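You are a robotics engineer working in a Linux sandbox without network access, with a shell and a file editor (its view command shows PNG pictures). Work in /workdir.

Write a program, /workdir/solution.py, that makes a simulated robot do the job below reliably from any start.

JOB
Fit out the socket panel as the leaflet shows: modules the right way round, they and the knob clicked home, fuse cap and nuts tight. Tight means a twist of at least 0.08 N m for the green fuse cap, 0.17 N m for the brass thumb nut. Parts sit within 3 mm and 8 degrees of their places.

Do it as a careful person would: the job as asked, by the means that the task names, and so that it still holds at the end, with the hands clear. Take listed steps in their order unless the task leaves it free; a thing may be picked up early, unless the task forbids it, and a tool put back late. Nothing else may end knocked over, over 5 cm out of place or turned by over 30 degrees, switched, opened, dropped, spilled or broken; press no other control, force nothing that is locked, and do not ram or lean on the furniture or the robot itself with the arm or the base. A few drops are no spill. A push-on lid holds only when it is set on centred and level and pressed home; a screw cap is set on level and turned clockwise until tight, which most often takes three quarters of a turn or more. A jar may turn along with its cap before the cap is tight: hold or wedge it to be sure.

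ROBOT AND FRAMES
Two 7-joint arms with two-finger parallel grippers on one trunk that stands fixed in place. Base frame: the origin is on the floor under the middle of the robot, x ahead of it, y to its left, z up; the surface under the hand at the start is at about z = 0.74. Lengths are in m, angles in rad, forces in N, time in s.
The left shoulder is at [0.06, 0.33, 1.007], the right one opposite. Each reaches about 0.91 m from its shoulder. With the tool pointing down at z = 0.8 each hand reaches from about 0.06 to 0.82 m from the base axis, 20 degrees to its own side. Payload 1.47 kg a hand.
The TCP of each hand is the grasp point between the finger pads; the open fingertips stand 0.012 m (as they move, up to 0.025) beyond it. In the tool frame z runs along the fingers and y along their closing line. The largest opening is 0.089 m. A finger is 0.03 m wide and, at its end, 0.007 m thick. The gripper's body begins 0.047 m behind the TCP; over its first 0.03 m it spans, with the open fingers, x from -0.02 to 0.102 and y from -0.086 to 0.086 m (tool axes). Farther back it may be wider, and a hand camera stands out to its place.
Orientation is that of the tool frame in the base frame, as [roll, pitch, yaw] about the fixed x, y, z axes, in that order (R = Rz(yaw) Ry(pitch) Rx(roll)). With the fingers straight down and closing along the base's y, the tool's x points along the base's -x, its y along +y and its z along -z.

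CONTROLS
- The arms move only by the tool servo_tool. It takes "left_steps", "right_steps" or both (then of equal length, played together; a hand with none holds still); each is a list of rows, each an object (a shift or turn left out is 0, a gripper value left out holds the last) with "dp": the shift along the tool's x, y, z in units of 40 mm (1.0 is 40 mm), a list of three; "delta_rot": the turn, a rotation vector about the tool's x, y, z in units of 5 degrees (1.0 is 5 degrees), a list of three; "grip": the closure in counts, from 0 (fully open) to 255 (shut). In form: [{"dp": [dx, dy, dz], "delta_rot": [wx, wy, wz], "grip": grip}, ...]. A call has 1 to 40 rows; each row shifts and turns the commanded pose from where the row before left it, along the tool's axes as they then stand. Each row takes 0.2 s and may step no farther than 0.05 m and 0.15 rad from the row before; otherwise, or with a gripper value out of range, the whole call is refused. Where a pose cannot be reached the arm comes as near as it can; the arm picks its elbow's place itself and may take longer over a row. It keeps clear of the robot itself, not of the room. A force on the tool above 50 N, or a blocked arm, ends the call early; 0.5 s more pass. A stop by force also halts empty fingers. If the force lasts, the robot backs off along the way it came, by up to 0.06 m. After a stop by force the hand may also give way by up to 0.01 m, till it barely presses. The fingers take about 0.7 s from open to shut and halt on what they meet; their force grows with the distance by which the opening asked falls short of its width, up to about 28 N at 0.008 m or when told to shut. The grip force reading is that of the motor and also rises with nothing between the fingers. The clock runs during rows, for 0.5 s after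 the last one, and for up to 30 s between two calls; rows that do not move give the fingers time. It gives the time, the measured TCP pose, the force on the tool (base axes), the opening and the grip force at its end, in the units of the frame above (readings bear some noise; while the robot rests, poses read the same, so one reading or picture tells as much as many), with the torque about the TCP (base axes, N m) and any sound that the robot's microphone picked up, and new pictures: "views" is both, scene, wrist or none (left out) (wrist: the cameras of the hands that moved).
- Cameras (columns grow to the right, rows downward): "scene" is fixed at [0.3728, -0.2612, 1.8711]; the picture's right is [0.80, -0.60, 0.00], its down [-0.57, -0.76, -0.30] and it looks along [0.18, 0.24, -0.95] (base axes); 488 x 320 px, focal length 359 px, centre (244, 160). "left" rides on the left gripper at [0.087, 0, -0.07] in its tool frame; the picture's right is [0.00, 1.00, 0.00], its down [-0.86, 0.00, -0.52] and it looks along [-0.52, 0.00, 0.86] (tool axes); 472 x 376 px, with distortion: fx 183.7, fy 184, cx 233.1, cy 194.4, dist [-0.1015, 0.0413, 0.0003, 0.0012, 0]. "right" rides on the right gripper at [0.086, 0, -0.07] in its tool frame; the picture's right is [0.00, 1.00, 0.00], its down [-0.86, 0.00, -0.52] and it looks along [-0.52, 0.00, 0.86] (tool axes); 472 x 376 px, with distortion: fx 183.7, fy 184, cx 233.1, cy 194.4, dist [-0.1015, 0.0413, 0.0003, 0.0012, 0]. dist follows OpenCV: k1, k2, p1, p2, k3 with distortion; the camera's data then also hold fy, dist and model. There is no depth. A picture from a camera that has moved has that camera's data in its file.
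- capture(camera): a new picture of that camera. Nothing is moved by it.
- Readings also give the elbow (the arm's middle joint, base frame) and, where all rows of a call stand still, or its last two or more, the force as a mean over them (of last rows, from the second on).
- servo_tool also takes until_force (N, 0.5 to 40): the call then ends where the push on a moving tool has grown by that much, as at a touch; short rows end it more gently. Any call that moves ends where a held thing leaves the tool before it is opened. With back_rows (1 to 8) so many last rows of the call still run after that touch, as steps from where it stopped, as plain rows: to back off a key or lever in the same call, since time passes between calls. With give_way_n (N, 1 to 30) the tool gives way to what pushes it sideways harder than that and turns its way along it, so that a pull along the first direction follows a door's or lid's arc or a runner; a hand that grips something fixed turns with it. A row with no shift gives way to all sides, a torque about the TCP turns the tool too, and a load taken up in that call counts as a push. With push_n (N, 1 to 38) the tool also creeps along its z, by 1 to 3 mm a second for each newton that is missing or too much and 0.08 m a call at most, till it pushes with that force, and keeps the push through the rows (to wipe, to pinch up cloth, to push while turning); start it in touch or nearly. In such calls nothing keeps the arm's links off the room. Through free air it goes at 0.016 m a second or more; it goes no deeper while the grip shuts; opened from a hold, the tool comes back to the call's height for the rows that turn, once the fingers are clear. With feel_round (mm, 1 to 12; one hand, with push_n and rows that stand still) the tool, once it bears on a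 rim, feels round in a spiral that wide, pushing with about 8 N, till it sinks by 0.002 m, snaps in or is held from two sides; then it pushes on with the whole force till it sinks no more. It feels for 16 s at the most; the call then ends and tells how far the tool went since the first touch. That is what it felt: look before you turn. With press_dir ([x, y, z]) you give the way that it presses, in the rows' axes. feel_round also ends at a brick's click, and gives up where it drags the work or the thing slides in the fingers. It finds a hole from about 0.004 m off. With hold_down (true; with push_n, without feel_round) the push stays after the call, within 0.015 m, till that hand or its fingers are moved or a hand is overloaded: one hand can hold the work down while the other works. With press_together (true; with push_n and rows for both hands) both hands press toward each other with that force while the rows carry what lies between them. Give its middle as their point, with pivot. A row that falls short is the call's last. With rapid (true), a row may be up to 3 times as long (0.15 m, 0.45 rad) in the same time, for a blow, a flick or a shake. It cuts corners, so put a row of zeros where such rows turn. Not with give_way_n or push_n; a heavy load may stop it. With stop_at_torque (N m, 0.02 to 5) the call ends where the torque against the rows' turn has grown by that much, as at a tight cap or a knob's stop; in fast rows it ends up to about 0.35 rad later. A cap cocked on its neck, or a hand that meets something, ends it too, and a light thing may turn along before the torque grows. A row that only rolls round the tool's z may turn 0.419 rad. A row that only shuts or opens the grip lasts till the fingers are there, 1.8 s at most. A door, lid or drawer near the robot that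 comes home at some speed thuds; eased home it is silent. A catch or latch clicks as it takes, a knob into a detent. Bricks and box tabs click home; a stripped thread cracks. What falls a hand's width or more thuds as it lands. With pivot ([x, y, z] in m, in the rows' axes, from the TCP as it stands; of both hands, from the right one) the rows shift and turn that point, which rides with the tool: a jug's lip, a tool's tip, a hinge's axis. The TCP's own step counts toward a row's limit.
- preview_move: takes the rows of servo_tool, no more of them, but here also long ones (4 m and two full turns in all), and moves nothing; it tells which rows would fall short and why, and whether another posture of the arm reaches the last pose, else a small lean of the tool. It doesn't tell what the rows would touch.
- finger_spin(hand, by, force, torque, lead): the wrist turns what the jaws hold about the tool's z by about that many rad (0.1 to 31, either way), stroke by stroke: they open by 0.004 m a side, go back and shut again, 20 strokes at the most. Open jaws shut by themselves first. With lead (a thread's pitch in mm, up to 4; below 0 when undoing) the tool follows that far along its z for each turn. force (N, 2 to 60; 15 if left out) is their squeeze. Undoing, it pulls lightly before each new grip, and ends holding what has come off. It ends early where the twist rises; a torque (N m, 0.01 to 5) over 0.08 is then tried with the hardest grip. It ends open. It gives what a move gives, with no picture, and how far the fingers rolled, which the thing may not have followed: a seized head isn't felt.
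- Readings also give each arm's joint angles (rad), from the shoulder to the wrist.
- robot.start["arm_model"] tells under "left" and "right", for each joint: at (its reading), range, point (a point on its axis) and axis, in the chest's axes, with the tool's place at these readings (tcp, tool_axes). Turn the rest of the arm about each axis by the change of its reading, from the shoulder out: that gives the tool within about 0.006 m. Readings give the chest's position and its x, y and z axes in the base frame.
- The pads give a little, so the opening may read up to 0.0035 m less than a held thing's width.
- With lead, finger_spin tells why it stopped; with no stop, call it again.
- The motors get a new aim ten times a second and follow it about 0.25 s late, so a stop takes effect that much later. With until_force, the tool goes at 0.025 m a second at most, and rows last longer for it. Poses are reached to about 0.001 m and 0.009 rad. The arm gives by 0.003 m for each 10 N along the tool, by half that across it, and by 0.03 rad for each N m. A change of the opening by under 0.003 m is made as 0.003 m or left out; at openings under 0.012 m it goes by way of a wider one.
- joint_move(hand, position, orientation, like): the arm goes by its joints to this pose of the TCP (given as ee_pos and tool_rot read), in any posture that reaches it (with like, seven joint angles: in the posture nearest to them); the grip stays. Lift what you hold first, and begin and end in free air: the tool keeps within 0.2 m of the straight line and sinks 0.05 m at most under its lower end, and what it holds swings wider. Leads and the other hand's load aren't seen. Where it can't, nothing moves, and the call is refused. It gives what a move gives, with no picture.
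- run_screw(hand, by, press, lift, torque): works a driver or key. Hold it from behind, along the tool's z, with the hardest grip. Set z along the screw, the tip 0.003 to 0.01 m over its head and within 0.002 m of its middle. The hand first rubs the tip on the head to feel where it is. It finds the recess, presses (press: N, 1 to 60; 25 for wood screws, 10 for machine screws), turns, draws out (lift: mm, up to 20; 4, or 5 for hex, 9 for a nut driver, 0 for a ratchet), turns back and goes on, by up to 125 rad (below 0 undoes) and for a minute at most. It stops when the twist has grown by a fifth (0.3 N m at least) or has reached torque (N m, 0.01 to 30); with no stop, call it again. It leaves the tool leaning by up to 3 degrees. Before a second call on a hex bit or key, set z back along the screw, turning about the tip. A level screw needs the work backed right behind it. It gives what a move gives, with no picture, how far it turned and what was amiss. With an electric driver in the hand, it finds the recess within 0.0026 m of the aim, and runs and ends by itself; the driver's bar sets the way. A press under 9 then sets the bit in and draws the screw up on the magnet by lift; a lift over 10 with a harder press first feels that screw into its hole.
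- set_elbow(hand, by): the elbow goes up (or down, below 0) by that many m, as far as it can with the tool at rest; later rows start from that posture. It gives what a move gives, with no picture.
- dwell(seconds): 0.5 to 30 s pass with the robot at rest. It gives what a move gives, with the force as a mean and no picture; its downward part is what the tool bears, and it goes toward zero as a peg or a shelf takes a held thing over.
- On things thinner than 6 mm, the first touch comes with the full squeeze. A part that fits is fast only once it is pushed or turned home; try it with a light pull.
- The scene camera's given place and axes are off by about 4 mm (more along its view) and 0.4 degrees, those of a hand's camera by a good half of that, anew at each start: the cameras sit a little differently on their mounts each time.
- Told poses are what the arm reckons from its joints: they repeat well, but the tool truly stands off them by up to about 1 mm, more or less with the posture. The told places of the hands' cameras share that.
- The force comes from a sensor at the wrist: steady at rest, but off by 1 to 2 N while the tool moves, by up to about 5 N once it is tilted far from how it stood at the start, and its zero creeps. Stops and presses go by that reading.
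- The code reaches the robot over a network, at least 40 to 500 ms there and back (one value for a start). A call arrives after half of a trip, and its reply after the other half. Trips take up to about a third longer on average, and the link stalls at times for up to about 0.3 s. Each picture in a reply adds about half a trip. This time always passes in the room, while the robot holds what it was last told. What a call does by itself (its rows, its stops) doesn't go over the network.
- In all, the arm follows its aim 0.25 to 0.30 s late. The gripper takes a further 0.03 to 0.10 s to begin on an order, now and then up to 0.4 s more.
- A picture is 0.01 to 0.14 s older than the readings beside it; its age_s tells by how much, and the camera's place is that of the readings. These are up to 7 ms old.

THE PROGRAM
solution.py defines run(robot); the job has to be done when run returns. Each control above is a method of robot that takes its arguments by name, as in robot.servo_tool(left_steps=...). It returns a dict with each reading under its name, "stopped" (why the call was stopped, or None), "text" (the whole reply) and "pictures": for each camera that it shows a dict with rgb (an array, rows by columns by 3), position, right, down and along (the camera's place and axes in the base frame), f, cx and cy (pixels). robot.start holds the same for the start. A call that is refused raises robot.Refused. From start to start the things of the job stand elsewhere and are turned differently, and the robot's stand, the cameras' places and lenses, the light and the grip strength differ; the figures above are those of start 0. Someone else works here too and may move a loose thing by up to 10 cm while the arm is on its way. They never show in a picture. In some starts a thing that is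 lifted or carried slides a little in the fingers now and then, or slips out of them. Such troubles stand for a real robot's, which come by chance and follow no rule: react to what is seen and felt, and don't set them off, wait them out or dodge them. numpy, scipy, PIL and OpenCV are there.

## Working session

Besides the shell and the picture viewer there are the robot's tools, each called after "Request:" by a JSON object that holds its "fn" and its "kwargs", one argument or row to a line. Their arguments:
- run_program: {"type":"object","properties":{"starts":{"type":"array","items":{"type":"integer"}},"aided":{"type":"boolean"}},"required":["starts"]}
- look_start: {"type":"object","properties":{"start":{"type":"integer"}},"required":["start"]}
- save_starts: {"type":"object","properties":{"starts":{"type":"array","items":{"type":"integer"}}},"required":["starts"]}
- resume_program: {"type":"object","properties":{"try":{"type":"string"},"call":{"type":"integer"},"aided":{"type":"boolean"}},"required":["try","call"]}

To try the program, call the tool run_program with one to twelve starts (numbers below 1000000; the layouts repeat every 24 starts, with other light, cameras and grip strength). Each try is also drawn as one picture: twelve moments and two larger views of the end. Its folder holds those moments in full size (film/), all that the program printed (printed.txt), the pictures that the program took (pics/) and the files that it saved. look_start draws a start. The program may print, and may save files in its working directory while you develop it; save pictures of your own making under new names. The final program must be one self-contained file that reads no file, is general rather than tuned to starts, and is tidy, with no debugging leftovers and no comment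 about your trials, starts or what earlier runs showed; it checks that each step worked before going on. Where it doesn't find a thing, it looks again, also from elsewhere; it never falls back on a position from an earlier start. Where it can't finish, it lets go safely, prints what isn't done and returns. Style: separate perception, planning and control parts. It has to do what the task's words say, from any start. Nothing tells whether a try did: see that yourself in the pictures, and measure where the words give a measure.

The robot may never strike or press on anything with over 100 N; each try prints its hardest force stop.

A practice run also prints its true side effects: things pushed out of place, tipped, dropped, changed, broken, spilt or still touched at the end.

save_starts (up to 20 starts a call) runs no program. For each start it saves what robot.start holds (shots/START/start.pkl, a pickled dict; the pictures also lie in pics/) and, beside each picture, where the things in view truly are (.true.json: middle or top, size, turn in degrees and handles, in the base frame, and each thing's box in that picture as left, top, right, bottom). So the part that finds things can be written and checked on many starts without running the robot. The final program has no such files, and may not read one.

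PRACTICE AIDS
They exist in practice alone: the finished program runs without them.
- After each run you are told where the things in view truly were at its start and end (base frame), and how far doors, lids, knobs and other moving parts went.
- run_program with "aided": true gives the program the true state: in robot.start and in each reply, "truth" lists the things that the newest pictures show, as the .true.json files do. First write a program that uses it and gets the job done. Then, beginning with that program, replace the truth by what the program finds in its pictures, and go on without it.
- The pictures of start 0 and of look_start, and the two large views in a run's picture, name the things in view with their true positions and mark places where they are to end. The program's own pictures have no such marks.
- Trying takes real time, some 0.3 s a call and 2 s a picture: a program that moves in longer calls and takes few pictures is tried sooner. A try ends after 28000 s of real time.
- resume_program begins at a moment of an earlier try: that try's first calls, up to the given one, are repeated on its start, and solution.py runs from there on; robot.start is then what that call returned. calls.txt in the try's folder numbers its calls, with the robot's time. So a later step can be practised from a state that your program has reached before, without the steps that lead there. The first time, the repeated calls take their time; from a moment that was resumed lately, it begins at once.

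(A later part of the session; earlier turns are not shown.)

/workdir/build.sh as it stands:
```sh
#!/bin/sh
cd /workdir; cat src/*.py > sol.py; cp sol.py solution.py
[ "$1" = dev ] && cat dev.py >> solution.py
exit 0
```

```bash
cd /workdir && cat src/40_control.py && cat dev.py && cat res.py
```

```text
# ======================================================================================================
# Control
# ======================================================================================================

STILL = {"dp": [0, 0, 0]}


class Mishap(Exception):
    """Something has not gone as planned; the step may be tried again."""


class Arm:
    """One arm. aim is the pose that it has been asked for, pose the one that it reads."""

    def __init__(self, robot, side):
        self.robot, self.side = robot, side
        self.mount, self.camera = np.zeros(6), None
        self.parked, self.heard = False, ""
        self._read(robot.start)
        self.aim = self.pose
        self.chain = Chain(robot.start, side, self.pose)
        self.start_view = self._view(robot.start)

    def _read(self, reply):
        angles, place = reply[self.side + "_tool_rot"], reply[self.side + "_ee_pos"]
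        self.pose = Pose(Rotation.from_euler("xyz", angles).as_matrix(), place)
        self.joints = np.array(reply[self.side + "_joint angles"])
        self.opening = reply[self.side + "_gripper_width"]
        self.force = np.array(reply[self.side + "_ft_force"])
        self.torque = np.array(reply[self.side + "_ft_torque"])
        self.heard += " " + str(reply.get("heard", ""))
        self.stopped, self.text = reply["stopped"], reply["text"]
        self.parked = False
        if self.stopped:
            self.aim = self.pose

    def _view(self, reply):
        view = View(reply["pictures"][self.side], self.mount, self.pose, self.opening)
        self.camera = self.pose.inverse() * view.pose
        return view

    def _stop(self):
        return Mishap(f"the {self.side} arm was {self.stopped.split(';')[0]}")

    def look(self):
        return self._view(self.robot.capture(camera=self.side))

    def rows(self, rows, **options):
        """Plays the rows; tells whether they ran to their end."""
        for first in range(0, len(rows), 40):
            self._read(self.robot.servo_tool(**{self.side + "_steps": rows[first:first + 40]}, **options))
            if self.stopped:
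                return False
        return True

    def go(self, goal, step=0.04, rest=0, **options):
        """Moves straight to the goal; tells whether it came there without a stop."""
        change = self.aim.inverse() * goal
        turning = turn_vector(change.R)
        count = int(max(np.linalg.norm(change.p) / step, np.linalg.norm(turning) / 0.13)) + 1
        rows = [{"dp": (turn(-k * turning / count) @ change.p / count / 0.04).tolist(),
                 "delta_rot": (turning / count / (5 * DEG)).tolist()} for k in range(count)]
        self.aim = goal
        return self.rows(rows + [STILL] * rest, **options)

    def move(self, goal, **options):
        if not self.go(goal, **options):
            raise self._stop()

    def rise(self, by=HOVER):
        self.move(self.aim.shifted(by * EZ), step=0.02)

    def _joint_move(self, pose, joints, splits=2):
        """One move by the joints; where the robot refuses it, it is made in two halves."""
        try:
            self.aim = pose
            self._read(self.robot.joint_move(hand=self.side, position=pose.p.tolist(), like=joints.tolist(),
                                             orientation=Rotation.from_matrix(pose.R).as_euler("xyz").tolist()))
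        except self.robot.Refused as refusal:
            self.aim = self.pose
            if not splits:
                raise Mishap(f"the {self.side} arm refused a move: {refusal}") from None
            halfway = (self.joints + joints) / 2
            self._joint_move(self.chain.follow(halfway)[0], halfway, splits - 1)
            if not self.stopped:
                self._joint_move(pose, joints, splits - 1)

    def swing(self, goal, joints):
        """Goes to the goal by the joints, to end in this posture. If something is in the way, it goes back."""
        before = self.pose, self.joints
        self._joint_move(goal, joints)
        if self.stopped:
            stop = self._stop()
            if "left the tool" not in self.stopped:
                self._joint_move(*before)
            raise stop

    def trim(self, goal, shift=1.3 * MM, angle=0.7 * DEG, tries=2):
        """Takes out what the arm stands off the goal."""
        def off_by(most_shift, most_angle):
            return (np.linalg.norm((self.pose.p - goal.p) * (1, 1, 0.5)) > most_shift
                    or np.linalg.norm(turn_vector(self.pose.R.T @ goal.R)) > most_angle)

        for _ in range(tries):
            if off_by(shift, angle):
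                self.aim = self.pose
                self.move(goal, rest=1)
        if off_by(4 * MM, 3 * DEG):
            self.aim = self.pose
            raise Mishap(f"the {self.side} arm falls short of its goal")

    def feel_down(self, goal, force=4, step=4 * MM):
        """Goes to the goal unless it touches something first; tells whether it did touch."""
        if self.go(goal, step=step, until_force=force):
            return False
        if "force" not in self.stopped:
            raise self._stop()
        return True

    def _push(self, seconds, **options):
        down = self.pose.R.T @ -EZ
        self.rows([STILL] * round(seconds / 0.2), press_dir=down.round(4).tolist(), **options)
        self.aim = self.pose

    def feel_in(self, force, radius):
        """Feels round on a rim until the held part sinks in."""
        self._push(1, push_n=force, feel_round=radius)
        if not self.stopped:
            self.ease_off()

    def press(self, force, seconds):
        """Presses down, giving way to all sides."""
        self._push(seconds, push_n=force, give_way_n=min(force, 2))

    def ease_off(self):
        self.press(1, 1.6)

    def set_opening(self, opening):
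        self.rows([{"grip": closure(opening)}])

    def spin(self, angle, lead, torque):
        """Screws the held part on or off; gives how far the fingers have rolled and whether the twist has risen."""
        reply = self.robot.finger_spin(hand=self.side, by=angle, lead=lead, torque=torque)
        self._read(reply)
        self.aim = self.pose
        return abs(float(reply.get("fingers rolled", 0))), "rose to the torque" in self.text


def closure(opening):
    return int(np.clip(round(255 * (1 - opening / FULL_OPENING)), 0, 255))


# ---------------- development hooks ----------------
DEV=dict(go_on=True)
import time as _time, pickle as _pickle, traceback as _tb, builtins as _bi
np.set_printoptions(precision=1,suppress=True,linewidth=200)
_L=open('log.txt','w');_S=dict(n=0,clock=0,truth=[],views=0,t0=_time.time(),elbow=9,job=None)
def log(*a): _bi.print('[%d %.0fs]'%(_S['n'],_S['clock']),*a,file=_L,flush=True)
def print(*a):
    log('PRINT',*a)
    if not a[0].startswith('Trying'): _bi.print('[%d]'%_S['n'],*a)
    else: _S['retries']=_S.get('retries',0)+1
def fp(q): return '(%.1f %.1f %.1f tw%.0f ln%.0f)'%(*(q.p*1000),yaw_of(q)/DEG,np.arcsin(np.clip(q.R[2,0],-1,1))/DEG)
def dp(a,b): return 'd%s r%s'%((a.p-b.p)*1000,(turn_vector(a.R@b.R.T)/DEG).round(2).tolist())
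class _Robot:
    def __init__(s,r): s._r=r;s.start=r.start;s.Refused=r.Refused
    def __getattr__(s,name):
        def call(**k):
            try: o=getattr(s._r,name)(**k)
            except s.Refused as e:
                log('REFUSED',name,e,np.degrees(k.get('like',[])).round());raise
            if name=='joint_move' and np.abs(np.array(o[k['hand']+'_joint angles'])-k['like']).max()>.15: log('POSTURE-DIFF',np.degrees(k['like']).round())
            _S['n']+=1;_S['clock']=o.get('clock',_S['clock'])
            if o.get('truth'): _S['truth']=o['truth']
            if 'right_elbow' in o and o['right_elbow'][0]>.12: _S['elbow']=min(_S['elbow'],o['right_elbow'][1])
            side=k.get('hand') or k.get('camera') or ('left' if 'left_steps' in k else 'right')
            ex=[l for l in o['text'].split('\n') if l and not l.startswith(('left_','right_','chest','clock','left joints','right joints','hardest','stops so far'))];ex=[l.split('; the commanded')[0].replace('the force on the tool changed by as much as was asked','TOUCH').replace('it sank and bears again, or is held from two sides','SANK').replace('tool went since the first touch','went') for l in ex]
            if name!='capture':
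                log('   ',name[:5],side[0],len(k.get(side+'_steps',[])),{a:b for a,b in k.items() if 'steps' not in a and a not in('hand','like','orientation','position')} or '','p',np.array(o[side+'_ee_pos'])*1000,'F',np.array(o[side+'_ft_force']),'w%.1f'%(o[side+'_gripper_width']*1000),'q',np.round(np.degrees(o[side+'_joint angles'])).astype(int),ex or '')
            return o
        return call
def _wrap(owner,name,after=None,before=None):
    f=owner[name] if isinstance(owner,dict) else getattr(owner,name)
    def g(*a,**k):
        c=before(*a,**k) if before else None
        r=f(*a,**k)
        if after: after(r,c,*a,**k)
        return r
    if isinstance(owner,dict): owner[name]=g
    else: setattr(owner,name,g)
def _true(c):
    T=[t for t in _S['truth'] if np.linalg.norm(np.array(t['centre'])-c)<.02]
    if not T: return ''
    t=min(T,key=lambda t:np.linalg.norm(np.array(t['centre'])-c));return 'TRUE-err %s yaw %s tilt %s foot %s'%((c-t['centre'])*1000,t['yaw'],t['tilt'],t['foot_top_z'][0])
def _save(r,c,arm):
    r.id=_S['views'];_S['views']+=1;job=_S['job'];log('  view',r.id,arm.side)
    _pickle.dump(dict(pic=dict(rgb=r.image.astype(np.uint8),position=r.told.p,right=r.told.R[:,0],down=r.told.R[:,1],along=r.told.R[:,2],f=r.focal[0],fy=r.focal[1],cx=r.middle[0]+.5,cy=r.middle[1]+.5,dist=r.dist),p=r.tool.p,R=r.tool.R,w=r.opening,mount=arm.mount,cam=arm.side,truth=_S['truth'],
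        panel=job.bench and (job.bench.panel.R,job.bench.panel.p),loose=job.bench and [(p.kind.name,p.pose.R,p.pose.p) for p in job.bench.loose],done=len(job.done)),open('v%03d.pkl'%r.id,'wb'))
_wrap(Arm,'look',_save)
_wrap(Job,'__init__',lambda r,c,s,robot:_S.update(job=s))
_wrap(Job,'fill',before=lambda s,seat:log('=====',seat,'real %.0f'%(_time.time()-_S['t0'])))
_wrap(Job,'survey',lambda r,c,s:log('SURVEY',s.bench.panel.p*1000,[(a.mount[:3]*1000,a.mount[3:]/DEG) for a in s.arms.values()],len(s.bench.loose),[(p.kind.name,'%.2f'%p.match+('' if p.sure else 'u')+('' if p.upright else 'L'),int(p.centre[0]*100),int(p.centre[1]*100)) for p in s.bench.loose]))
_wrap(Job,'search',lambda r,c,s,kind,near:log('SEARCHED',kind.name,[('%.2f'%p.match,p.centre*1000) for p in s.bench.of_kind(kind)]))
G=globals()
_wrap(G,'plan_move',lambda m,c,part,*a:m and log('PLAN',m.grasp.side,fp(part.pose*m.grasp.hold),'w%.0f/%.0f'%(m.grasp.width*1000,m.grasp.opening*1000),'askew' if m.grasp.askew else '','->',fp(m.end*m.grasp.hold),'SEATS' if m.seats else 'relay','%.2f'%m.cost))
_wrap(G,'find_again',lambda r,c,part,view:log('AGAIN',r,'%.2f/%.2f'%(edge_match(part.kind.body,part.pose,[view]),colour_match(part.kind,part.pose,[view])),dp(part.pose,c),_true(part.pose(part.kind.shape.centre))),lambda part,view:part.pose)
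_wrap(G,'orient',lambda r,c,part:_S['job'].bench and part in _S['job'].bench.loose and log('ORIENT',part.sure,part.pose.R[:,2],part.pose.R[:,0]))
_wrap(G,'find_held',lambda r,c,kind,e,view:log('HELD %.2f'%edge_match(kind.shape,r,[view]),'tool d',view.tool.R.T@(r(kind.body.centre)-e(kind.body.centre))*1000,'r',view.tool.R.T@turn_vector(r.R@e.R.T)/DEG,_true(r(kind.shape.centre))))
_wrap(Bench,'locate_panel',lambda r,c,s,view,near,*a:log('PANEL',(r(near)-s.panel(near))*1000,'%.2f'%(turn_vector(r.R@s.panel.R.T)[2]/DEG)))
_wrap(Arm,'trim',lambda r,c,s,goal,*a,**k:log('TRIM',c,'->',dp(s.pose,goal)),lambda s,goal,*a,**k:dp(s.pose,goal))
_wrap(Job,'offer',lambda r,c,s,part,grasp,*a:log('OFFERED',dp(s.arms[grasp.side].pose,r)))
import io as _io,zlib as _z,base64 as _b64
_NAMED={k:v for k,v in G.items() if isinstance(v,(Kind,Shape))};_NAMED.update({'seat%d'%i:s for i,s in enumerate(LEAFLET)});_NAMED['standbody']=FUSE_STAND.body
_IDS={id(v):k for k,v in _NAMED.items()}
class _P(_pickle.Pickler):
    def persistent_id(s,o):
        if id(o) in _IDS: return _IDS[id(o)]
        if isinstance(o,_Robot): return 'robot'
        if isinstance(o,View): return 'view'
        if isinstance(o,type) and G.get(o.__name__) is o: return 'class:'+o.__name__
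class _U(_pickle.Unpickler):
    def persistent_load(s,k): return s.robot if k=='robot' else None if k=='view' else G[k[6:]] if k.startswith('class:') else _NAMED[k]
def _keep(job):
    f=_io.BytesIO();_P(f,2).dump(job);open('state%02d_%d.bin'%(len(job.done),_S['n']),'wb').write(_z.compress(f.getvalue()))
_fill=Job.fill
def _fill2(s,seat):
    if seat in s.done: return
    try: _keep(s)
    except Exception as e: log('keep failed',repr(e))
    try: _fill(s,seat)
    except GivenUp as e:
        if not DEV.get('go_on'): raise
        print('SKIP',e);_S['skips']=_S.get('skips',0)+1
        if _S['skips']>1: raise
        try: s.recover([])
        except Exception as e: print('recover failed',e)
Job.fill=_fill2
_run=run
def _resume(blob,n):
    def init(s,robot):
        u=_U(_io.BytesIO(_z.decompress(_b64.b64decode(blob))));u.robot=robot;s.__dict__.update(u.load().__dict__);_S.update(job=s,n=n)
        for p in s.bench.loose: p.views=[]
    Job.__init__=init;Job.survey=lambda s:None
def run(robot):
    try: _run(_Robot(robot))
    except Exception: print(_tb.format_exc()[-900:])
    _bi.print('done',len(_S['job'].done),'calls',_S['n'],'views',_S['views'],'clock',_S['clock'],'real %.0f'%(_time.time()-_S['t0']),'elbow y',_S['elbow'],'retries',_S.get('retries'))
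# res.py RUN k : builds a dev solution that resumes before seat k
import sys,glob,base64,os
os.system('./build.sh dev')
f=sorted(glob.glob('runs/%s/state%02d_*.bin'%(sys.argv[1],int(sys.argv[2]))))[0];n=int(f.split('_')[-1][:-4])
open('solution.py','a').write('\n_resume(%r,%d)\n'%(base64.b64encode(open(f,'rb').read()).decode(),n)+''.join(a+'\n' for a in sys.argv[3:]))
print('resume try',sys.argv[1],'call',n,os.path.getsize('solution.py'))
```

```bash
cd /workdir && cat src/20_view.py src/25_panel.py src/29_bench.py
```

```text
# ======================================================================================================
# Perception
# ======================================================================================================

HAND_ROW = 328  # below this row a hand camera sees only the gripper's body


def sample(image, pixels):
    """The image's values at the pixels, interpolated; zero outside of it."""
    flat = np.ascontiguousarray(pixels, np.float32).reshape(-1, 2)
    count = len(flat)
    padded = np.zeros((count // 1024 + 1, 1024, 2), np.float32)
    padded.reshape(-1, 2)[:count] = flat
    values = cv2.remap(image, padded, None, cv2.INTER_LINEAR).reshape(-1, *image.shape[2:])
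    return values[:count].reshape(pixels.shape[:-1] + image.shape[2:])


class View:
    """A picture with its camera. The mount is the camera's error of place and axes, in its own frame."""

    def __init__(self, picture, mount=None, tool=None, opening=None):
        u, _, vt = np.linalg.svd(np.column_stack([picture[k] for k in ("right", "down", "along")]))
        self.told = Pose(u @ vt, picture["position"])
        self.focal = np.array([picture["f"], picture.get("fy", picture["f"])], float)
        self.middle = np.array([picture["cx"], picture["cy"]], float) - 0.5
        self.dist = np.asarray(picture.get("dist", np.zeros(5)), float)
        self.image = np.asarray(picture["rgb"], np.float32)
        self.tool, self.opening = tool, opening
        self.set_mount(np.zeros(6) if mount is None else mount)
        smooth = cv2.GaussianBlur(self.image, (0, 0), 0.6)
        self.slope_u = cv2.Scharr(smooth, -1, 1, 0) / 32
        self.slope_v = cv2.Scharr(smooth, -1, 0, 1) / 32
        self.noise = float(np.percentile(np.sqrt((self.slope_u ** 2 + self.slope_v ** 2).mean(axis=2)), 40))
        self._ridges = self._colours = self._open = None

    def set_mount(self, mount):
        self.pose = self.told * Pose(turn(mount[3:]), mount[:3])
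        self.eye = self.pose.p

    def project(self, points):
        local = (np.asarray(points, float) - self.eye) @ self.pose.R
        depth = np.maximum(local[..., 2], 1e-3)
        x, y = np.clip(local[..., 0] / depth, -3, 3), np.clip(local[..., 1] / depth, -3, 3)
        k1, k2, p1, p2, k3 = self.dist
        r2 = x * x + y * y
        radial = 1 + r2 * (k1 + r2 * (k2 + r2 * k3))
        bent = np.stack([x * radial + 2 * p1 * x * y + p2 * (r2 + 2 * x * x),
                         y * radial + 2 * p2 * x * y + p1 * (r2 + 2 * y * y)], axis=-1)
        return self.middle + self.focal * bent

    def pixel_size(self, points):
        return np.linalg.norm(points - self.eye, axis=-1) / self.focal[0]

    def inside(self, pixels, border=3):
        height, width = self.image.shape[:2]
        u, v = pixels[..., 0], pixels[..., 1]
        return (u > border) & (v > border) & (u < width - 1 - border) & (v < height - 1 - border)

    def shows(self, points, pixels):
        """Which of the points are in the picture and not behind the camera's own hand."""
        shown = self.inside(pixels)
        if self.tool is not None:
            shown &= pixels[..., 1] < HAND_ROW
            to_tool = self.tool.inverse()
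            for solid in finger_solids(self.opening):
                shown &= ~solid.hides(to_tool(points), to_tool(self.eye))
        return shown

    def open_area(self):
        """An image that is 1 where the camera's own hand does not cover the picture."""
        if self._open is None:
            self._open = np.ones(self.image.shape[:2], np.float32)
            if self.tool is not None:
                self._open[HAND_ROW:] = 0
                for solid in finger_solids(self.opening):
                    outline = cv2.convexHull(np.rint(self.project(self.tool(solid.corners))).astype(np.int32))
                    cv2.fillConvexPoly(self._open, outline, 0)
                self._open = cv2.erode(self._open, np.ones((13, 13), np.uint8))
        return self._open

    def colours(self, evened=False):
        """The picture in units of the bench top's colour; if evened, with the soft shadows on it taken out."""
        if self._colours is None:
            pixels = self.project(Grid(15 * MM, (0.3, -0.45), (0.85, 0.5)).at_height(TABLE_Z))
            values = sample(self.image, pixels)[sample(self.open_area(), pixels) > 0.99]
            if len(values) < 20:
                values = self.image[::8, ::8].reshape(-1, 3)
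            low, high = np.percentile(values.mean(axis=1), [55, 90])
            bench = np.median(values[(values.mean(axis=1) >= low) & (values.mean(axis=1) <= high)], axis=0)
            colours = self.image / np.maximum(bench, 1)
            light = colours.mean(axis=2)
            bare = (np.ptp(colours, axis=2) < 0.13 * light) & (light > 0.6) & (light < 1.12) & (self.open_area() > 0)
            share, shade = (cv2.GaussianBlur(np.float32(a), (0, 0), 20) for a in (bare, bare * light))
            self._colours = colours, (share + 0.1) / (shade + 0.095)
        colours, gain = self._colours
        return colours * gain[..., None] if evened else colours

    def ridges(self, soft):
        """The structure tensor of the picture, scaled to about 1 on the crest of every clear edge."""
        if self._ridges is None:
            u, v = self.slope_u, self.slope_v
            tensor = np.dstack([(u * u).mean(axis=2), (u * v).mean(axis=2), (v * v).mean(axis=2)])
            peak = cv2.dilate(tensor[..., 0] + tensor[..., 2], np.ones((3, 3), np.uint8))
            tensor /= (peak + (2.2 * self.noise) ** 2)[..., None]
            self._ridges = tensor, cv2.GaussianBlur(tensor, (0, 0), 0.8)
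        return self._ridges[soft]

    def edge_strength(self, pixels, normals, soft=False):
        tensor = sample(self.ridges(soft), pixels)
        a, b = normals[..., 0], normals[..., 1]
        return tensor[..., 0] * a * a + 2 * tensor[..., 1] * a * b + tensor[..., 2] * b * b

    def nearest_edges(self, pixels, normals, shade, reach):
        """For each pixel, how far along its normal the best fitting edge lies, and how clear that is."""
        steps = np.arange(-np.ceil(2 * reach) - 1, np.ceil(2 * reach) + 2) / 2
        line = pixels[:, None] + steps[:, None] * normals[:, None]
        slope = (sample(self.slope_u, line) * normals[:, None, :1]
                 + sample(self.slope_v, line) * normals[:, None, 1:])
        size = np.sqrt((slope ** 2).mean(axis=2))
        size[slope.mean(axis=2) * shade[:, None] < 0] = 0
        before, here, after = size[:, :-2], size[:, 1:-1], size[:, 2:]
        clear = here ** 2 / (here ** 2 + (3 * self.noise) ** 2) * ((here >= before) & (here > after))
        merit = clear * (here / (here.max(axis=1, keepdims=True) + 1e-6)) ** 0.3
        merit *= np.exp(-0.5 * (steps[1:-1] / reach) ** 2)
        pick = np.arange(len(pixels)), merit.argmax(axis=1)
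        curve = np.minimum(before[pick] - 2 * here[pick] + after[pick], -1e-6)
        offset = steps[1:-1][pick[1]] + np.clip(0.25 * (before[pick] - after[pick]) / curve, -0.25, 0.25)
        return offset, clear[pick]


def edges_in_view(shape, pose, view, hidden_by=()):
    """The shape's edge points that the view shows: their places, pixels, normals in the picture and shades."""
    index = shape.seen_from(pose.inverse()(view.eye))
    points = pose(shape.points[index])
    pixels = view.project(points)
    shown = view.shows(points, pixels)
    for other, other_pose in hidden_by:
        back = other_pose.inverse()
        for solid in other.solids:
            shown &= ~solid.hides(back(points), back(view.eye))
    index, points, pixels = index[shown], points[shown], pixels[shown]
    along = unit(view.project(points + 0.2 * MM * shape.along[index] @ pose.R.T) - pixels)
    return points, pixels, np.stack([along[:, 1], -along[:, 0]], axis=1), shape.shade[index]


def slide_search(shape, pose, views, radius, step=2 * MM, ways=(EX, EY)):
    """Slides the pose along the ways, by up to radius; gives the best match of edges and the pose where it is."""
    shifts = np.mgrid[(slice(-radius, radius + 1e-6, step),) * len(ways)].reshape(len(ways), -1).T
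    shifts = shifts[np.linalg.norm(shifts, axis=1) <= radius * 1.1]
    total, count = np.zeros(len(shifts)), 3
    for view in views:
        points, pixels, normals, _ = edges_in_view(shape, pose, view)
        if len(points):
            rate = np.stack([view.project(points + MM * way) - pixels for way in ways]) / MM
            total += view.edge_strength(pixels + np.tensordot(shifts, rate, 1), normals, soft=True).sum(axis=1)
            count += len(points)
    return total.max() / count, pose.shifted(shifts[total.argmax()] @ np.array(ways))


def fit_pose(shape, pose, views, spread, reaches=(3, 2, 1.5, 1.2), hidden_by=(), axes=np.eye(3)):
    """Moves the pose until the shape's edges lie on those of the views.

    spread is how far the pose may be off, in three shifts and three turns along the given axes.
    """
    moved = np.zeros(6)
    for reach in reaches:
        centre = pose(shape.centre)
        matrix, vector = np.diag(1 / np.square(spread)), -moved / np.square(spread)
        for view in views:
            points, pixels, normals, shade = edges_in_view(shape, pose, view, hidden_by)
            if len(points) == 0:
                continue
            offset, clear = view.nearest_edges(pixels, normals, shade, reach)
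            rate = np.stack([((view.project(points + 0.1 * MM * axis) - pixels) * normals).sum(axis=1)
                             for axis in axes.T], axis=1) / (0.1 * MM)
            rate = np.hstack([rate, np.cross((points - centre) @ axes, rate)])
            weight = clear / (1 + (offset / (0.5 * reach)) ** 2) ** 2
            matrix = matrix + rate.T @ (rate * weight[:, None])
            vector = vector + rate.T @ (weight * offset)
        step = np.linalg.solve(matrix, vector)
        moved += step
        pose = pose.turned(turn(axes @ step[3:]), centre).shifted(axes @ step[:3])
    return pose


def edge_match(shape, pose, views, hidden_by=()):
    """The share, from 0 to 1, of the shape's edges that the views bear out."""
    strengths = [view.edge_strength(*edges_in_view(shape, pose, view, hidden_by)[1:3]) for view in views]
    strengths = np.concatenate(strengths + [[]])
    return float(strengths.sum() / (len(strengths) + 3))


class Grid:
    """A level grid over the bench."""

    def __init__(self, cell, low=(0.2, -0.75), high=(1.1, 0.85)):
        self.cell, self.low = cell, np.array(low)
        x, y = np.meshgrid(*(np.arange(a, b, cell) for a, b in zip(low, high)), indexing="ij")
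        self.xy = np.dstack([x, y])
        self.shape = x.shape

    def at_height(self, z):
        return np.dstack([self.xy, np.full(self.shape, z)])

    def index(self, points):
        cells = np.rint((points[..., :2] - self.low) / self.cell).astype(int)
        return np.clip(cells[..., 0], 0, self.shape[0] - 1), np.clip(cells[..., 1], 0, self.shape[1] - 1)

    def outline(self, points):
        """The convex outline of the points, in the form that OpenCV draws with shift=4."""
        cells = (points[:, 1::-1] - self.low[::-1]) / self.cell
        return cv2.convexHull(np.rint(cells * 16).astype(np.int32))


def find_slab(views, kind_of_colour, shape, windows, z):
    """The level pose of the long shape whose top, at height z, stands out most by kind_of_colour(colours)."""
    grid = Grid(3 * MM)
    total, count = np.zeros(grid.shape, np.float32), np.full(grid.shape, 0.3, np.float32)
    for view in views:
        pixels = view.project(grid.at_height(z))
        seen = sample(view.open_area(), pixels) > 0.99
        total += seen * (kind_of_colour(sample(view.colours(), pixels)) - 0.5)
        count += seen
    best = -np.inf, None
    offsets = np.dstack(np.mgrid[-85:86, -85:86]) * grid.cell
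    for yaw in np.arange(-35, 35.1, 1.0) * DEG:
        local = offsets @ turn(yaw * EZ)[:2, :2]
        beyond = (np.abs(local) - shape.high[:2]).max(axis=2)
        kernel = (beyond < 0) - 1.0 * ((beyond >= 0) & (beyond < 12 * MM))
        for loop in windows:
            kernel[((local > loop.min(axis=0)[:2]) & (local < loop.max(axis=0)[:2])).all(axis=2)] = -1
        response = cv2.filter2D((total / count).astype(np.float32), -1, kernel.astype(np.float32))
        at = np.unravel_index(response.argmax(), grid.shape)
        if response[at] > best[0]:
            best = response[at], level_pose(*grid.xy[at], 0, yaw)
    return best[1]


def level_spread(shift, yaw, height=1e-5):
    return np.array([shift, shift, height, 1e-5, 1e-5, yaw])


def settle_slab(shape, rough, views):
    """Fits a long level shape whose pose is known to about 15 mm and 2 degrees."""
    tries = [slide_search(shape, rough.turned(turn(yaw * DEG * EZ), rough.p), views, 16 * MM)
             for yaw in np.arange(-3, 3.1, 0.5)]
    return fit_pose(shape, max(tries, key=lambda t: t[0])[1], views, level_spread(3 * MM, DEG), (3, 2, 2))


def find_panel(views):
    """The panel's pose from views of the whole bench, or None."""
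    rough = find_slab(views, lambda c: (c.mean(axis=2) < 0.58) * 1.0, PANEL, (), TABLE_Z + 25 * MM)
    pose = settle_slab(PANEL, rough.shifted(TABLE_Z * EZ), views)
    return pose if edge_match(PANEL, pose, views) > 0.25 else None


def calibrate(views, panel):
    """Finds the error of a hand camera's mount from views of the panel with the hand turned several ways."""
    panel = settle_slab(PANEL, panel, views)
    state = np.r_[np.zeros(6), panel.p[:2], heading(panel.R[:, 0])]

    def apply(x):
        for view in views:
            view.set_mount(x[:6])
        return level_pose(x[6], x[7], TABLE_Z, x[8])

    def misfit(x):
        pose = apply(x)
        rows = [((view.project(pose(points)) - found) * normals).sum(axis=1) * weight
                for view, points, found, normals, weight in matches]
        return np.concatenate(rows + [x[:3] / (4 * MM), x[3:6] / (0.5 * DEG)])

    for reach in (5, 4, 3, 2, 1.5, 1.5):
        pose, matches = apply(state), []
        for view in views:
            points, pixels, normals, shade = edges_in_view(PANEL, pose, view)
            offset, clear = view.nearest_edges(pixels, normals, shade, reach)
            weight = clear * np.where(shade == 0, 0.4, 1)
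            matches.append((view, pose.inverse()(points), pixels + normals * offset[:, None], normals, weight))
        state = least_squares(misfit, state, loss="cauchy", f_scale=reach / 4, x_scale=MM, max_nfev=10).x
    return state[:6], apply(state)



# The free part of the bench top, in the panel's frame: a wall bounds it on the right.
BENCH_LOW, BENCH_HIGH = np.array([-0.32, -0.595]), np.array([0.48, 0.6])
MAP = Grid(2 * MM, (0.1, -0.85), (1.15, 0.95))


class Bench:
    """What is known of the bench: the panel with what is fitted to it, the loose parts, and the rest."""

    def __init__(self, panel):
        self.panel = panel
        self.fitted, self.loose, self.fixtures = [], [], []
        self.rack = None
        far, left, _ = np.moveaxis(panel.inverse()(MAP.at_height(TABLE_Z)), -1, 0)
        self.on_bench = far > BENCH_LOW[0]
        self.leaflet_area = (far > 0.27) & (np.abs(left) < 0.31)
        self.walls = np.where(left < BENCH_LOW[1], 2.0, TABLE_Z)
        self._set_clutter(TABLE_Z + 0.06 + 0.05 * (left > 0.45))

    def _set_clutter(self, heights):
        """The leaflet leans back, so behind its foot the clutter rises as a ramp."""
        behind = np.logical_or.accumulate(self.leaflet_area & (heights > TABLE_Z + MM), axis=0)
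        ramp = TABLE_Z + 0.01 + 2.7 * MAP.cell * behind.cumsum(axis=0)
        self.clutter = np.where(behind, ramp, np.where(self.on_bench, heights, TABLE_Z)).astype(np.float32)

    def assembly(self):
        """The shapes of the panel and of what is fitted to it, with their poses in the panel's frame."""
        return [(PANEL, Pose()), (PANEL_FITTINGS, Pose())] + [(kind.shape, pose) for kind, pose in self.fitted]

    def shapes(self, without=None):
        return ([(shape, self.panel * pose) for shape, pose in self.assembly()] + self.fixtures
                + [(part.kind.shape, part.pose) for part in self.loose if part is not without])

    def heights(self, without=None):
        """The height of all known things over each cell of the map."""
        heights = self.walls.astype(np.float32)
        tops = [pose(solid.corners) for shape, pose in self.shapes(without) for solid in shape.solids]
        for corners in sorted(tops, key=lambda c: c[:, 2].max()):
            cv2.fillConvexPoly(heights, MAP.outline(corners), float(corners[:, 2].max()), shift=4)
        return heights

    def of_kind(self, kind):
        return [part for part in self.loose if part.kind is kind]

    def find_parts(self, wanted, views):
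        """Adds what the views show of the wanted parts, which map each kind to its number."""
        grid = Grid(2.5 * MM, self.panel.p[:2] + BENCH_LOW, self.panel.p[:2] + BENCH_HIGH)
        heights, found = self.heights(), []
        for kind, count in wanted.items():
            if kind in PLATES:
                found.append(find_plate(kind, views, (TABLE_Z + RACK.high[2], TABLE_Z)))
                continue
            places = [place for place in sightings(kind, views, grid, TABLE_Z)
                      if heights[MAP.index(place)] < place[2] and self._may_hold_part(place)]
            found += [examine(kind, place, views, TABLE_Z) for place in places[:14 + 5 * count]]
        for part in sorted((part for part in found if part), key=lambda part: -part.match):
            apart = all(np.linalg.norm(part.centre - other.centre) > 18 * MM for other in self.loose)
            if part.match > FAIR_MATCH and apart and len(self.of_kind(part.kind)) < wanted[part.kind]:
                if part.kind not in PLATES:
                    orient(part)
                if part.match > GOOD_MATCH or (part.sure and part.kind.marks):
                    self.loose.append(part)

    def _may_hold_part(self, place):
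        far, left, _ = self.panel.inverse()(place)
        return far < 0.3 or abs(left) > 0.2

    def find_surroundings(self, views):
        """Places the rack under the narrow plate and maps whatever else stands on the bench."""
        for plate in self.of_kind(NARROW_PLATE):
            self.rack = level_pose(*plate.pose.p[:2], TABLE_Z, heading(plate.pose.R[:, 0]))
            self.fixtures.append((RACK, self.rack))
        coarse = Grid(4 * MM, MAP.low, MAP.xy[-1, -1] + MM)
        heights = ndimage.grey_opening(clutter_heights(views, self.shapes(), coarse), size=3)
        self._set_clutter(heights[coarse.index(MAP.xy)])

    def locate_panel(self, view, near, radius, hidden_by):
        """The panel's pose as one close view shows it around a point, which is given in the panel's frame."""
        shape = Shape.joined(self.assembly()[:1] + self.assembly()[2:], near, radius)
        return fit_pose(shape, self.panel, [view], level_spread(1.5 * MM, 0.3 * DEG), hidden_by=hidden_by)
```

```bash
cd /workdir && cat src/27_parts.py
```

```text
GOOD_MATCH, FAIR_MATCH = 0.32, 0.22


def colour_traits(colours):
    logs = np.log(np.asarray(colours) + 0.03)
    return np.stack([logs[..., 0] - logs[..., 1], logs[..., 2] - logs[..., 1], logs.mean(axis=-1)], axis=-1)


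def likeness(kind, colours):
    """How much the colours, from 0 to 1, are those of the kind."""
    own = colour_traits(kind.colour)
    off = colour_traits(colours) - own
    tint = np.linalg.norm(off[..., :2], axis=-1) / (0.06 + 0.25 * np.linalg.norm(own[:2]))
    shade = np.minimum(off[..., 2], 0) / 0.13 if kind.colour == WHITE else off[..., 2] / 0.35
    return np.exp(-0.5 * (tint ** 2 + shade ** 2))


def likeness_at(kind, view, pixels):
    return likeness(kind, sample(view.colours(evened=kind.colour == WHITE), pixels))


def best_views(point, views, count=3):
    """The views that show the point largest."""
    showing = [view for view in views if view.inside(view.project(point), 12)
               and view.shows(point[None], view.project(point[None]))[0]]
    return sorted(showing, key=lambda view: view.pixel_size(point))[:count]


def sightings(kind, views, grid, floor):
    """The places on the grid, best first, where a patch of the kind's colour and size lies over the floor."""
    points = grid.at_height(floor + 0.7 * kind.size[2])
    total, weights = np.zeros(grid.shape), np.full(grid.shape, 0.02)
    for view in views:
        pixels = view.project(points)
        weight = (sample(view.open_area(), pixels) > 0.99) * (MM / view.pixel_size(points)) ** 2
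        total += weight * likeness_at(kind, view, pixels)
        weights += weight
    patches = ndimage.white_tophat(total / weights, size=round(0.07 / grid.cell))
    patches = ndimage.gaussian_filter(patches, kind.size[:2].mean() / 4 / grid.cell)
    peaks = (patches == ndimage.maximum_filter(patches, size=round(0.022 / grid.cell))) & (patches > 0.1)
    return points[peaks][np.argsort(-patches[peaks])]


def resting(kind, R, centre, floor):
    """The pose of a part that is turned by R and rests on the floor, with its middle over centre."""
    p = centre - R @ kind.body.centre
    return Pose(R, (p[0], p[1], floor - (kind.body.corners @ R[2]).min()))


def rests(kind):
    """The turns that give the kind's plain body all its different looks on a level top."""
    steps = np.arange(0, 180, 10) * DEG
    square = abs(kind.size[0] - kind.size[1]) < MM
    standing = [turn(yaw * EZ) for yaw in (steps[:1] if kind.round else steps[:9] if square else steps)]
    if kind is FUSE_STAND:
        return standing
    return standing + [turn(yaw * EZ) @ turn(np.pi / 2 * EX) for yaw in steps]


def ways_round(kind):
    """The turns about its middle that leave the kind's plain body much the same."""
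    if kind in (NUT, FUSE, FUSE_STAND, CAP, KNOB):
        return [np.eye(3)]
    if kind.round:
        return [np.eye(3), turn(np.pi * EX)]
    return [Q for Q in Rotation.create_group("O").as_matrix().round()
            if np.abs(np.abs(Q) @ kind.size - kind.size).max() < 3 * MM]


def colour_match(kind, pose, views):
    """How much, from 0 to 1, the part's upper side has the kind's colour."""
    points = pose(kind.body.centre + (kind.body.points - kind.body.centre) * 0.75)
    points = points[points[:, 2] >= np.percentile(points[:, 2], 70) - 0.1 * MM]
    values = []
    for view in views:
        pixels = view.project(points)
        values.append(likeness_at(kind, view, pixels[view.shows(points, pixels)]))
    values = np.concatenate(values + [[]])
    return float(values.sum() / (len(values) + 1))


def face_evidence(kind, pose, views):
    """Above 0 where the views show the marks on the part's face, below 0 where they show it without them."""
    xy = np.mgrid[-20:21, -20:21].reshape(2, -1).T
    xy = xy[(np.abs(xy) <= kind.size[:2] / MM / 2 - 2.5).all(axis=1)]
    pattern = sum(shade * np.clip(0.5 + (size / 2 - np.linalg.norm(xy - (x, y), axis=1)) / 2.5, 0, 1)
                  for x, y, size, shade in kind.marks)
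    points = pose(np.c_[xy, np.full(len(xy), kind.face)] * MM)
    middle, evidence = points.mean(axis=0), 0.0
    channel = 0 if kind is RED_SWITCH else 1  # a dark dot on red shows in the red channel alone
    for view in views:
        facing = unit(view.eye - middle) @ pose.R[:, 2]
        pixels = view.project(points)
        shown = view.shows(points, pixels)
        if facing > 0.3 and shown.mean() > 0.8:
            wanted, seen = pattern[shown], sample(view.colours(), pixels[shown])[:, channel]
            agreement = np.cov(wanted, seen)[0, 1] / wanted.std() / np.hypot(seen.std(), 0.025)
            evidence += (agreement - 0.35) * min(1.0, facing * (1.3 * MM / view.pixel_size(middle)) ** 2)
    return evidence


def outline_misfit(kind, pose, view):
    """By how many pixels one end of a coloured part is blunter or sharper than its shape would show."""
    drawn = view.project(pose(kind.shape.corners))
    spans = [np.arange(low - 3, high + 3, 0.25) for low, high in zip(drawn.min(axis=0), drawn.max(axis=0))]
    pixels = np.dstack(np.meshgrid(*spans))
    seen = pixels[ndimage.binary_opening(likeness_at(kind, view, pixels) > 0.2, iterations=2)]
    if len(seen) == 0:
        return 0.0
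    ways = circle(2000, 0, count=32)[:, :2].T
    gaps = np.fft.rfft((seen @ ways).max(axis=0) - (drawn @ ways).max(axis=0)) / 16
    return float(np.linalg.norm(gaps[3:8:2]))


def settle(kind, pose, views, shape=None):
    shape = shape or kind.shape
    return fit_pose(shape, pose, views, level_spread(2 * MM, 5 * DEG), (2.5, 1.5, 1.2))


def orient(part):
    """Decides from the part's views which way round it is; face down only once all other faces look blank."""
    kind, floor = part.kind, part.pose(part.kind.body.corners)[:, 2].min()
    views = best_views(part.centre, part.views, 8)
    options = []
    for Q in ways_round(kind):
        pose = settle(kind, resting(kind, part.pose.R @ Q, part.centre, floor), views[:3])
        if kind.marks:
            evidence = -0.25 if pose.R[2, 2] < -0.5 else face_evidence(kind, pose, views) + 0.02 * pose.R[2, 2]
        else:
            evidence = -sum(outline_misfit(kind, pose, view) * (0.8 * MM / view.pixel_size(part.centre)) ** 2
                            for view in views[:3]) / 3
        options.append((evidence, pose))
    options.sort(key=lambda option: -option[0])
    part.pose = options[0][1]
    lead = options[0][0] - options[1][0] if len(options) > 1 else np.inf
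    part.sure = lead > 0.2 and (options[0][0] > 0.2 or not kind.marks)


def part_match(kind, pose, views):
    return edge_match(kind.body, pose, views) * np.sqrt(colour_match(kind, pose, views))


def examine(kind, place, views, floor):
    """The part of this kind that best explains what the views show at the place."""
    near = best_views(place, views)
    if not near:
        return None
    tries = [slide_search(kind.body, resting(kind, R, place, floor), near, 9 * MM, 1.5 * MM) for R in rests(kind)]
    tries.sort(key=lambda t: -t[0])
    poses = [settle(kind, pose, near, kind.body) for _, pose in tries[:4]]
    matches = [part_match(kind, pose, near) for pose in poses]
    return Part(kind, poses[int(np.argmax(matches))], max(matches), views=list(views))


def find_plate(kind, views, floors):
    """The plate of this kind, lying on one of the floors, or None."""
    rough = find_slab(views, lambda c: likeness(kind, c), kind.shape, kind.windows, floors[0] + kind.size[2])
    near = best_views(rough.p + floors[0] * EZ, views, 5)
    poses = [settle_slab(kind.shape, rough.shifted(floor * EZ).turned(turn(yaw * EZ), rough.p), near)
             for floor in floors for yaw in (0, np.pi)]
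    matches = [edge_match(kind.shape, pose, near) for pose in poses]
    return Part(kind, poses[int(np.argmax(matches))], max(matches), True) if max(matches) > 0.33 else None


def find_again(part, view):
    """Fits the part anew, near where it was; tells whether the view shows it there."""
    kind, views = part.kind, [view]
    shape = kind.shape if part.sure else kind.body

    def merit(pose):
        marks = face_evidence(kind, pose, views) if kind.marks and part.sure else 0
        return edge_match(shape, pose, views) + 0.3 * marks - 5 * np.linalg.norm(pose(shape.centre) - part.pose(shape.centre))

    if kind in PLATES:
        pose = settle_slab(kind.shape, part.pose, views)
        there = edge_match(kind.shape, pose, views) > 0.4
    else:
        turns = (0,) if kind.round and part.upright else (-12, -6, 0, 6, 12)
        starts = [slide_search(shape, part.pose.turned(turn(yaw * DEG * EZ), part.centre), views, 20 * MM, 1.2 * MM)[1]
                  for yaw in turns]
        pose = max((settle(kind, start, views, shape) for start in starts + [part.pose]), key=merit)
        there = edge_match(shape, pose, views) > 0.42 and colour_match(kind, pose, views) > 0.08
        if kind.round and part.upright:
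            pose = Pose(part.pose.R, pose.p)
    if there:
        part.pose = pose
        part.views.append(view)
    return there


def find_held(kind, expected, view):
    """The pose of a held part, which may have slid along the pads; a plate may also have turned between them."""
    if kind is FUSE:  # its metal ends hardly show between the fingers
        return expected
    axes, middle = view.tool.R, expected(kind.body.centre)
    shifts, turns = ((2, 0.4, 0.5), (0.4, 2, 0.4)) if kind in PLATES else ((2, 0.3, 0.01), (0.01, 0.01, 0.01))
    start = slide_search(kind.shape, expected, [view], 8 * MM, MM, axes[:, :1].T)[1]
    pose = fit_pose(kind.shape, start, [view], np.r_[np.multiply(shifts, MM), np.multiply(turns, DEG)], axes=axes)
    aside = axes[:, 0] @ (pose(kind.body.centre) - middle)
    if aside > 2.5 * MM and kind not in PLATES:  # a part that has slid toward the fingertips shows in the same place
        sight = unit(middle - view.eye)
        pose = pose.shifted(-aside * sight / (sight @ axes[:, 0]))
    return pose


def clutter_heights(views, known, grid):
    """How high things reach that are neither the bench top nor among the known shapes."""
    masks = []
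    for view in views:
        traits = colour_traits(cv2.GaussianBlur(view.colours(), (0, 0), 1))
        edges = np.sqrt((view.slope_u ** 2 + view.slope_v ** 2).mean(axis=2)) > 5 * view.noise
        mask = np.uint8((np.linalg.norm(traits[..., :2], axis=2) > 0.13) | (traits[..., 2] < -0.8) | edges)
        explained = np.zeros_like(mask)
        for shape, pose in known:
            for solid in shape.solids:
                outline = cv2.convexHull(np.rint(view.project(pose(solid.corners))).astype(np.int32))
                cv2.fillConvexPoly(explained, outline, 1)
        mask[cv2.dilate(explained, np.ones((7, 7), np.uint8)) > 0] = 0
        masks.append(cv2.morphologyEx(mask, cv2.MORPH_CLOSE, np.ones((13, 13), np.uint8)).astype(np.float32))
    heights, step = np.full(grid.shape, TABLE_Z), 12 * MM
    solid = np.ones(grid.shape, bool)
    for level in range(16):
        points = grid.at_height(TABLE_Z + (level + 0.5) * step)[solid]
        seen, covered = np.zeros(len(points)), np.zeros(len(points))
        for view, mask in zip(views, masks):
            pixels = view.project(points)
            shown = (sample(view.open_area(), pixels) > 0.99) * (MM / view.pixel_size(points)) ** 2
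            seen += shown
            covered += shown * sample(mask, pixels)
        solid[solid] = (covered >= 0.75 * seen) & ((seen > 0) | (level > 0))
        heights[solid] += step
        if not solid.any():
            break
    return np.where(solid, 1.05, heights)
```

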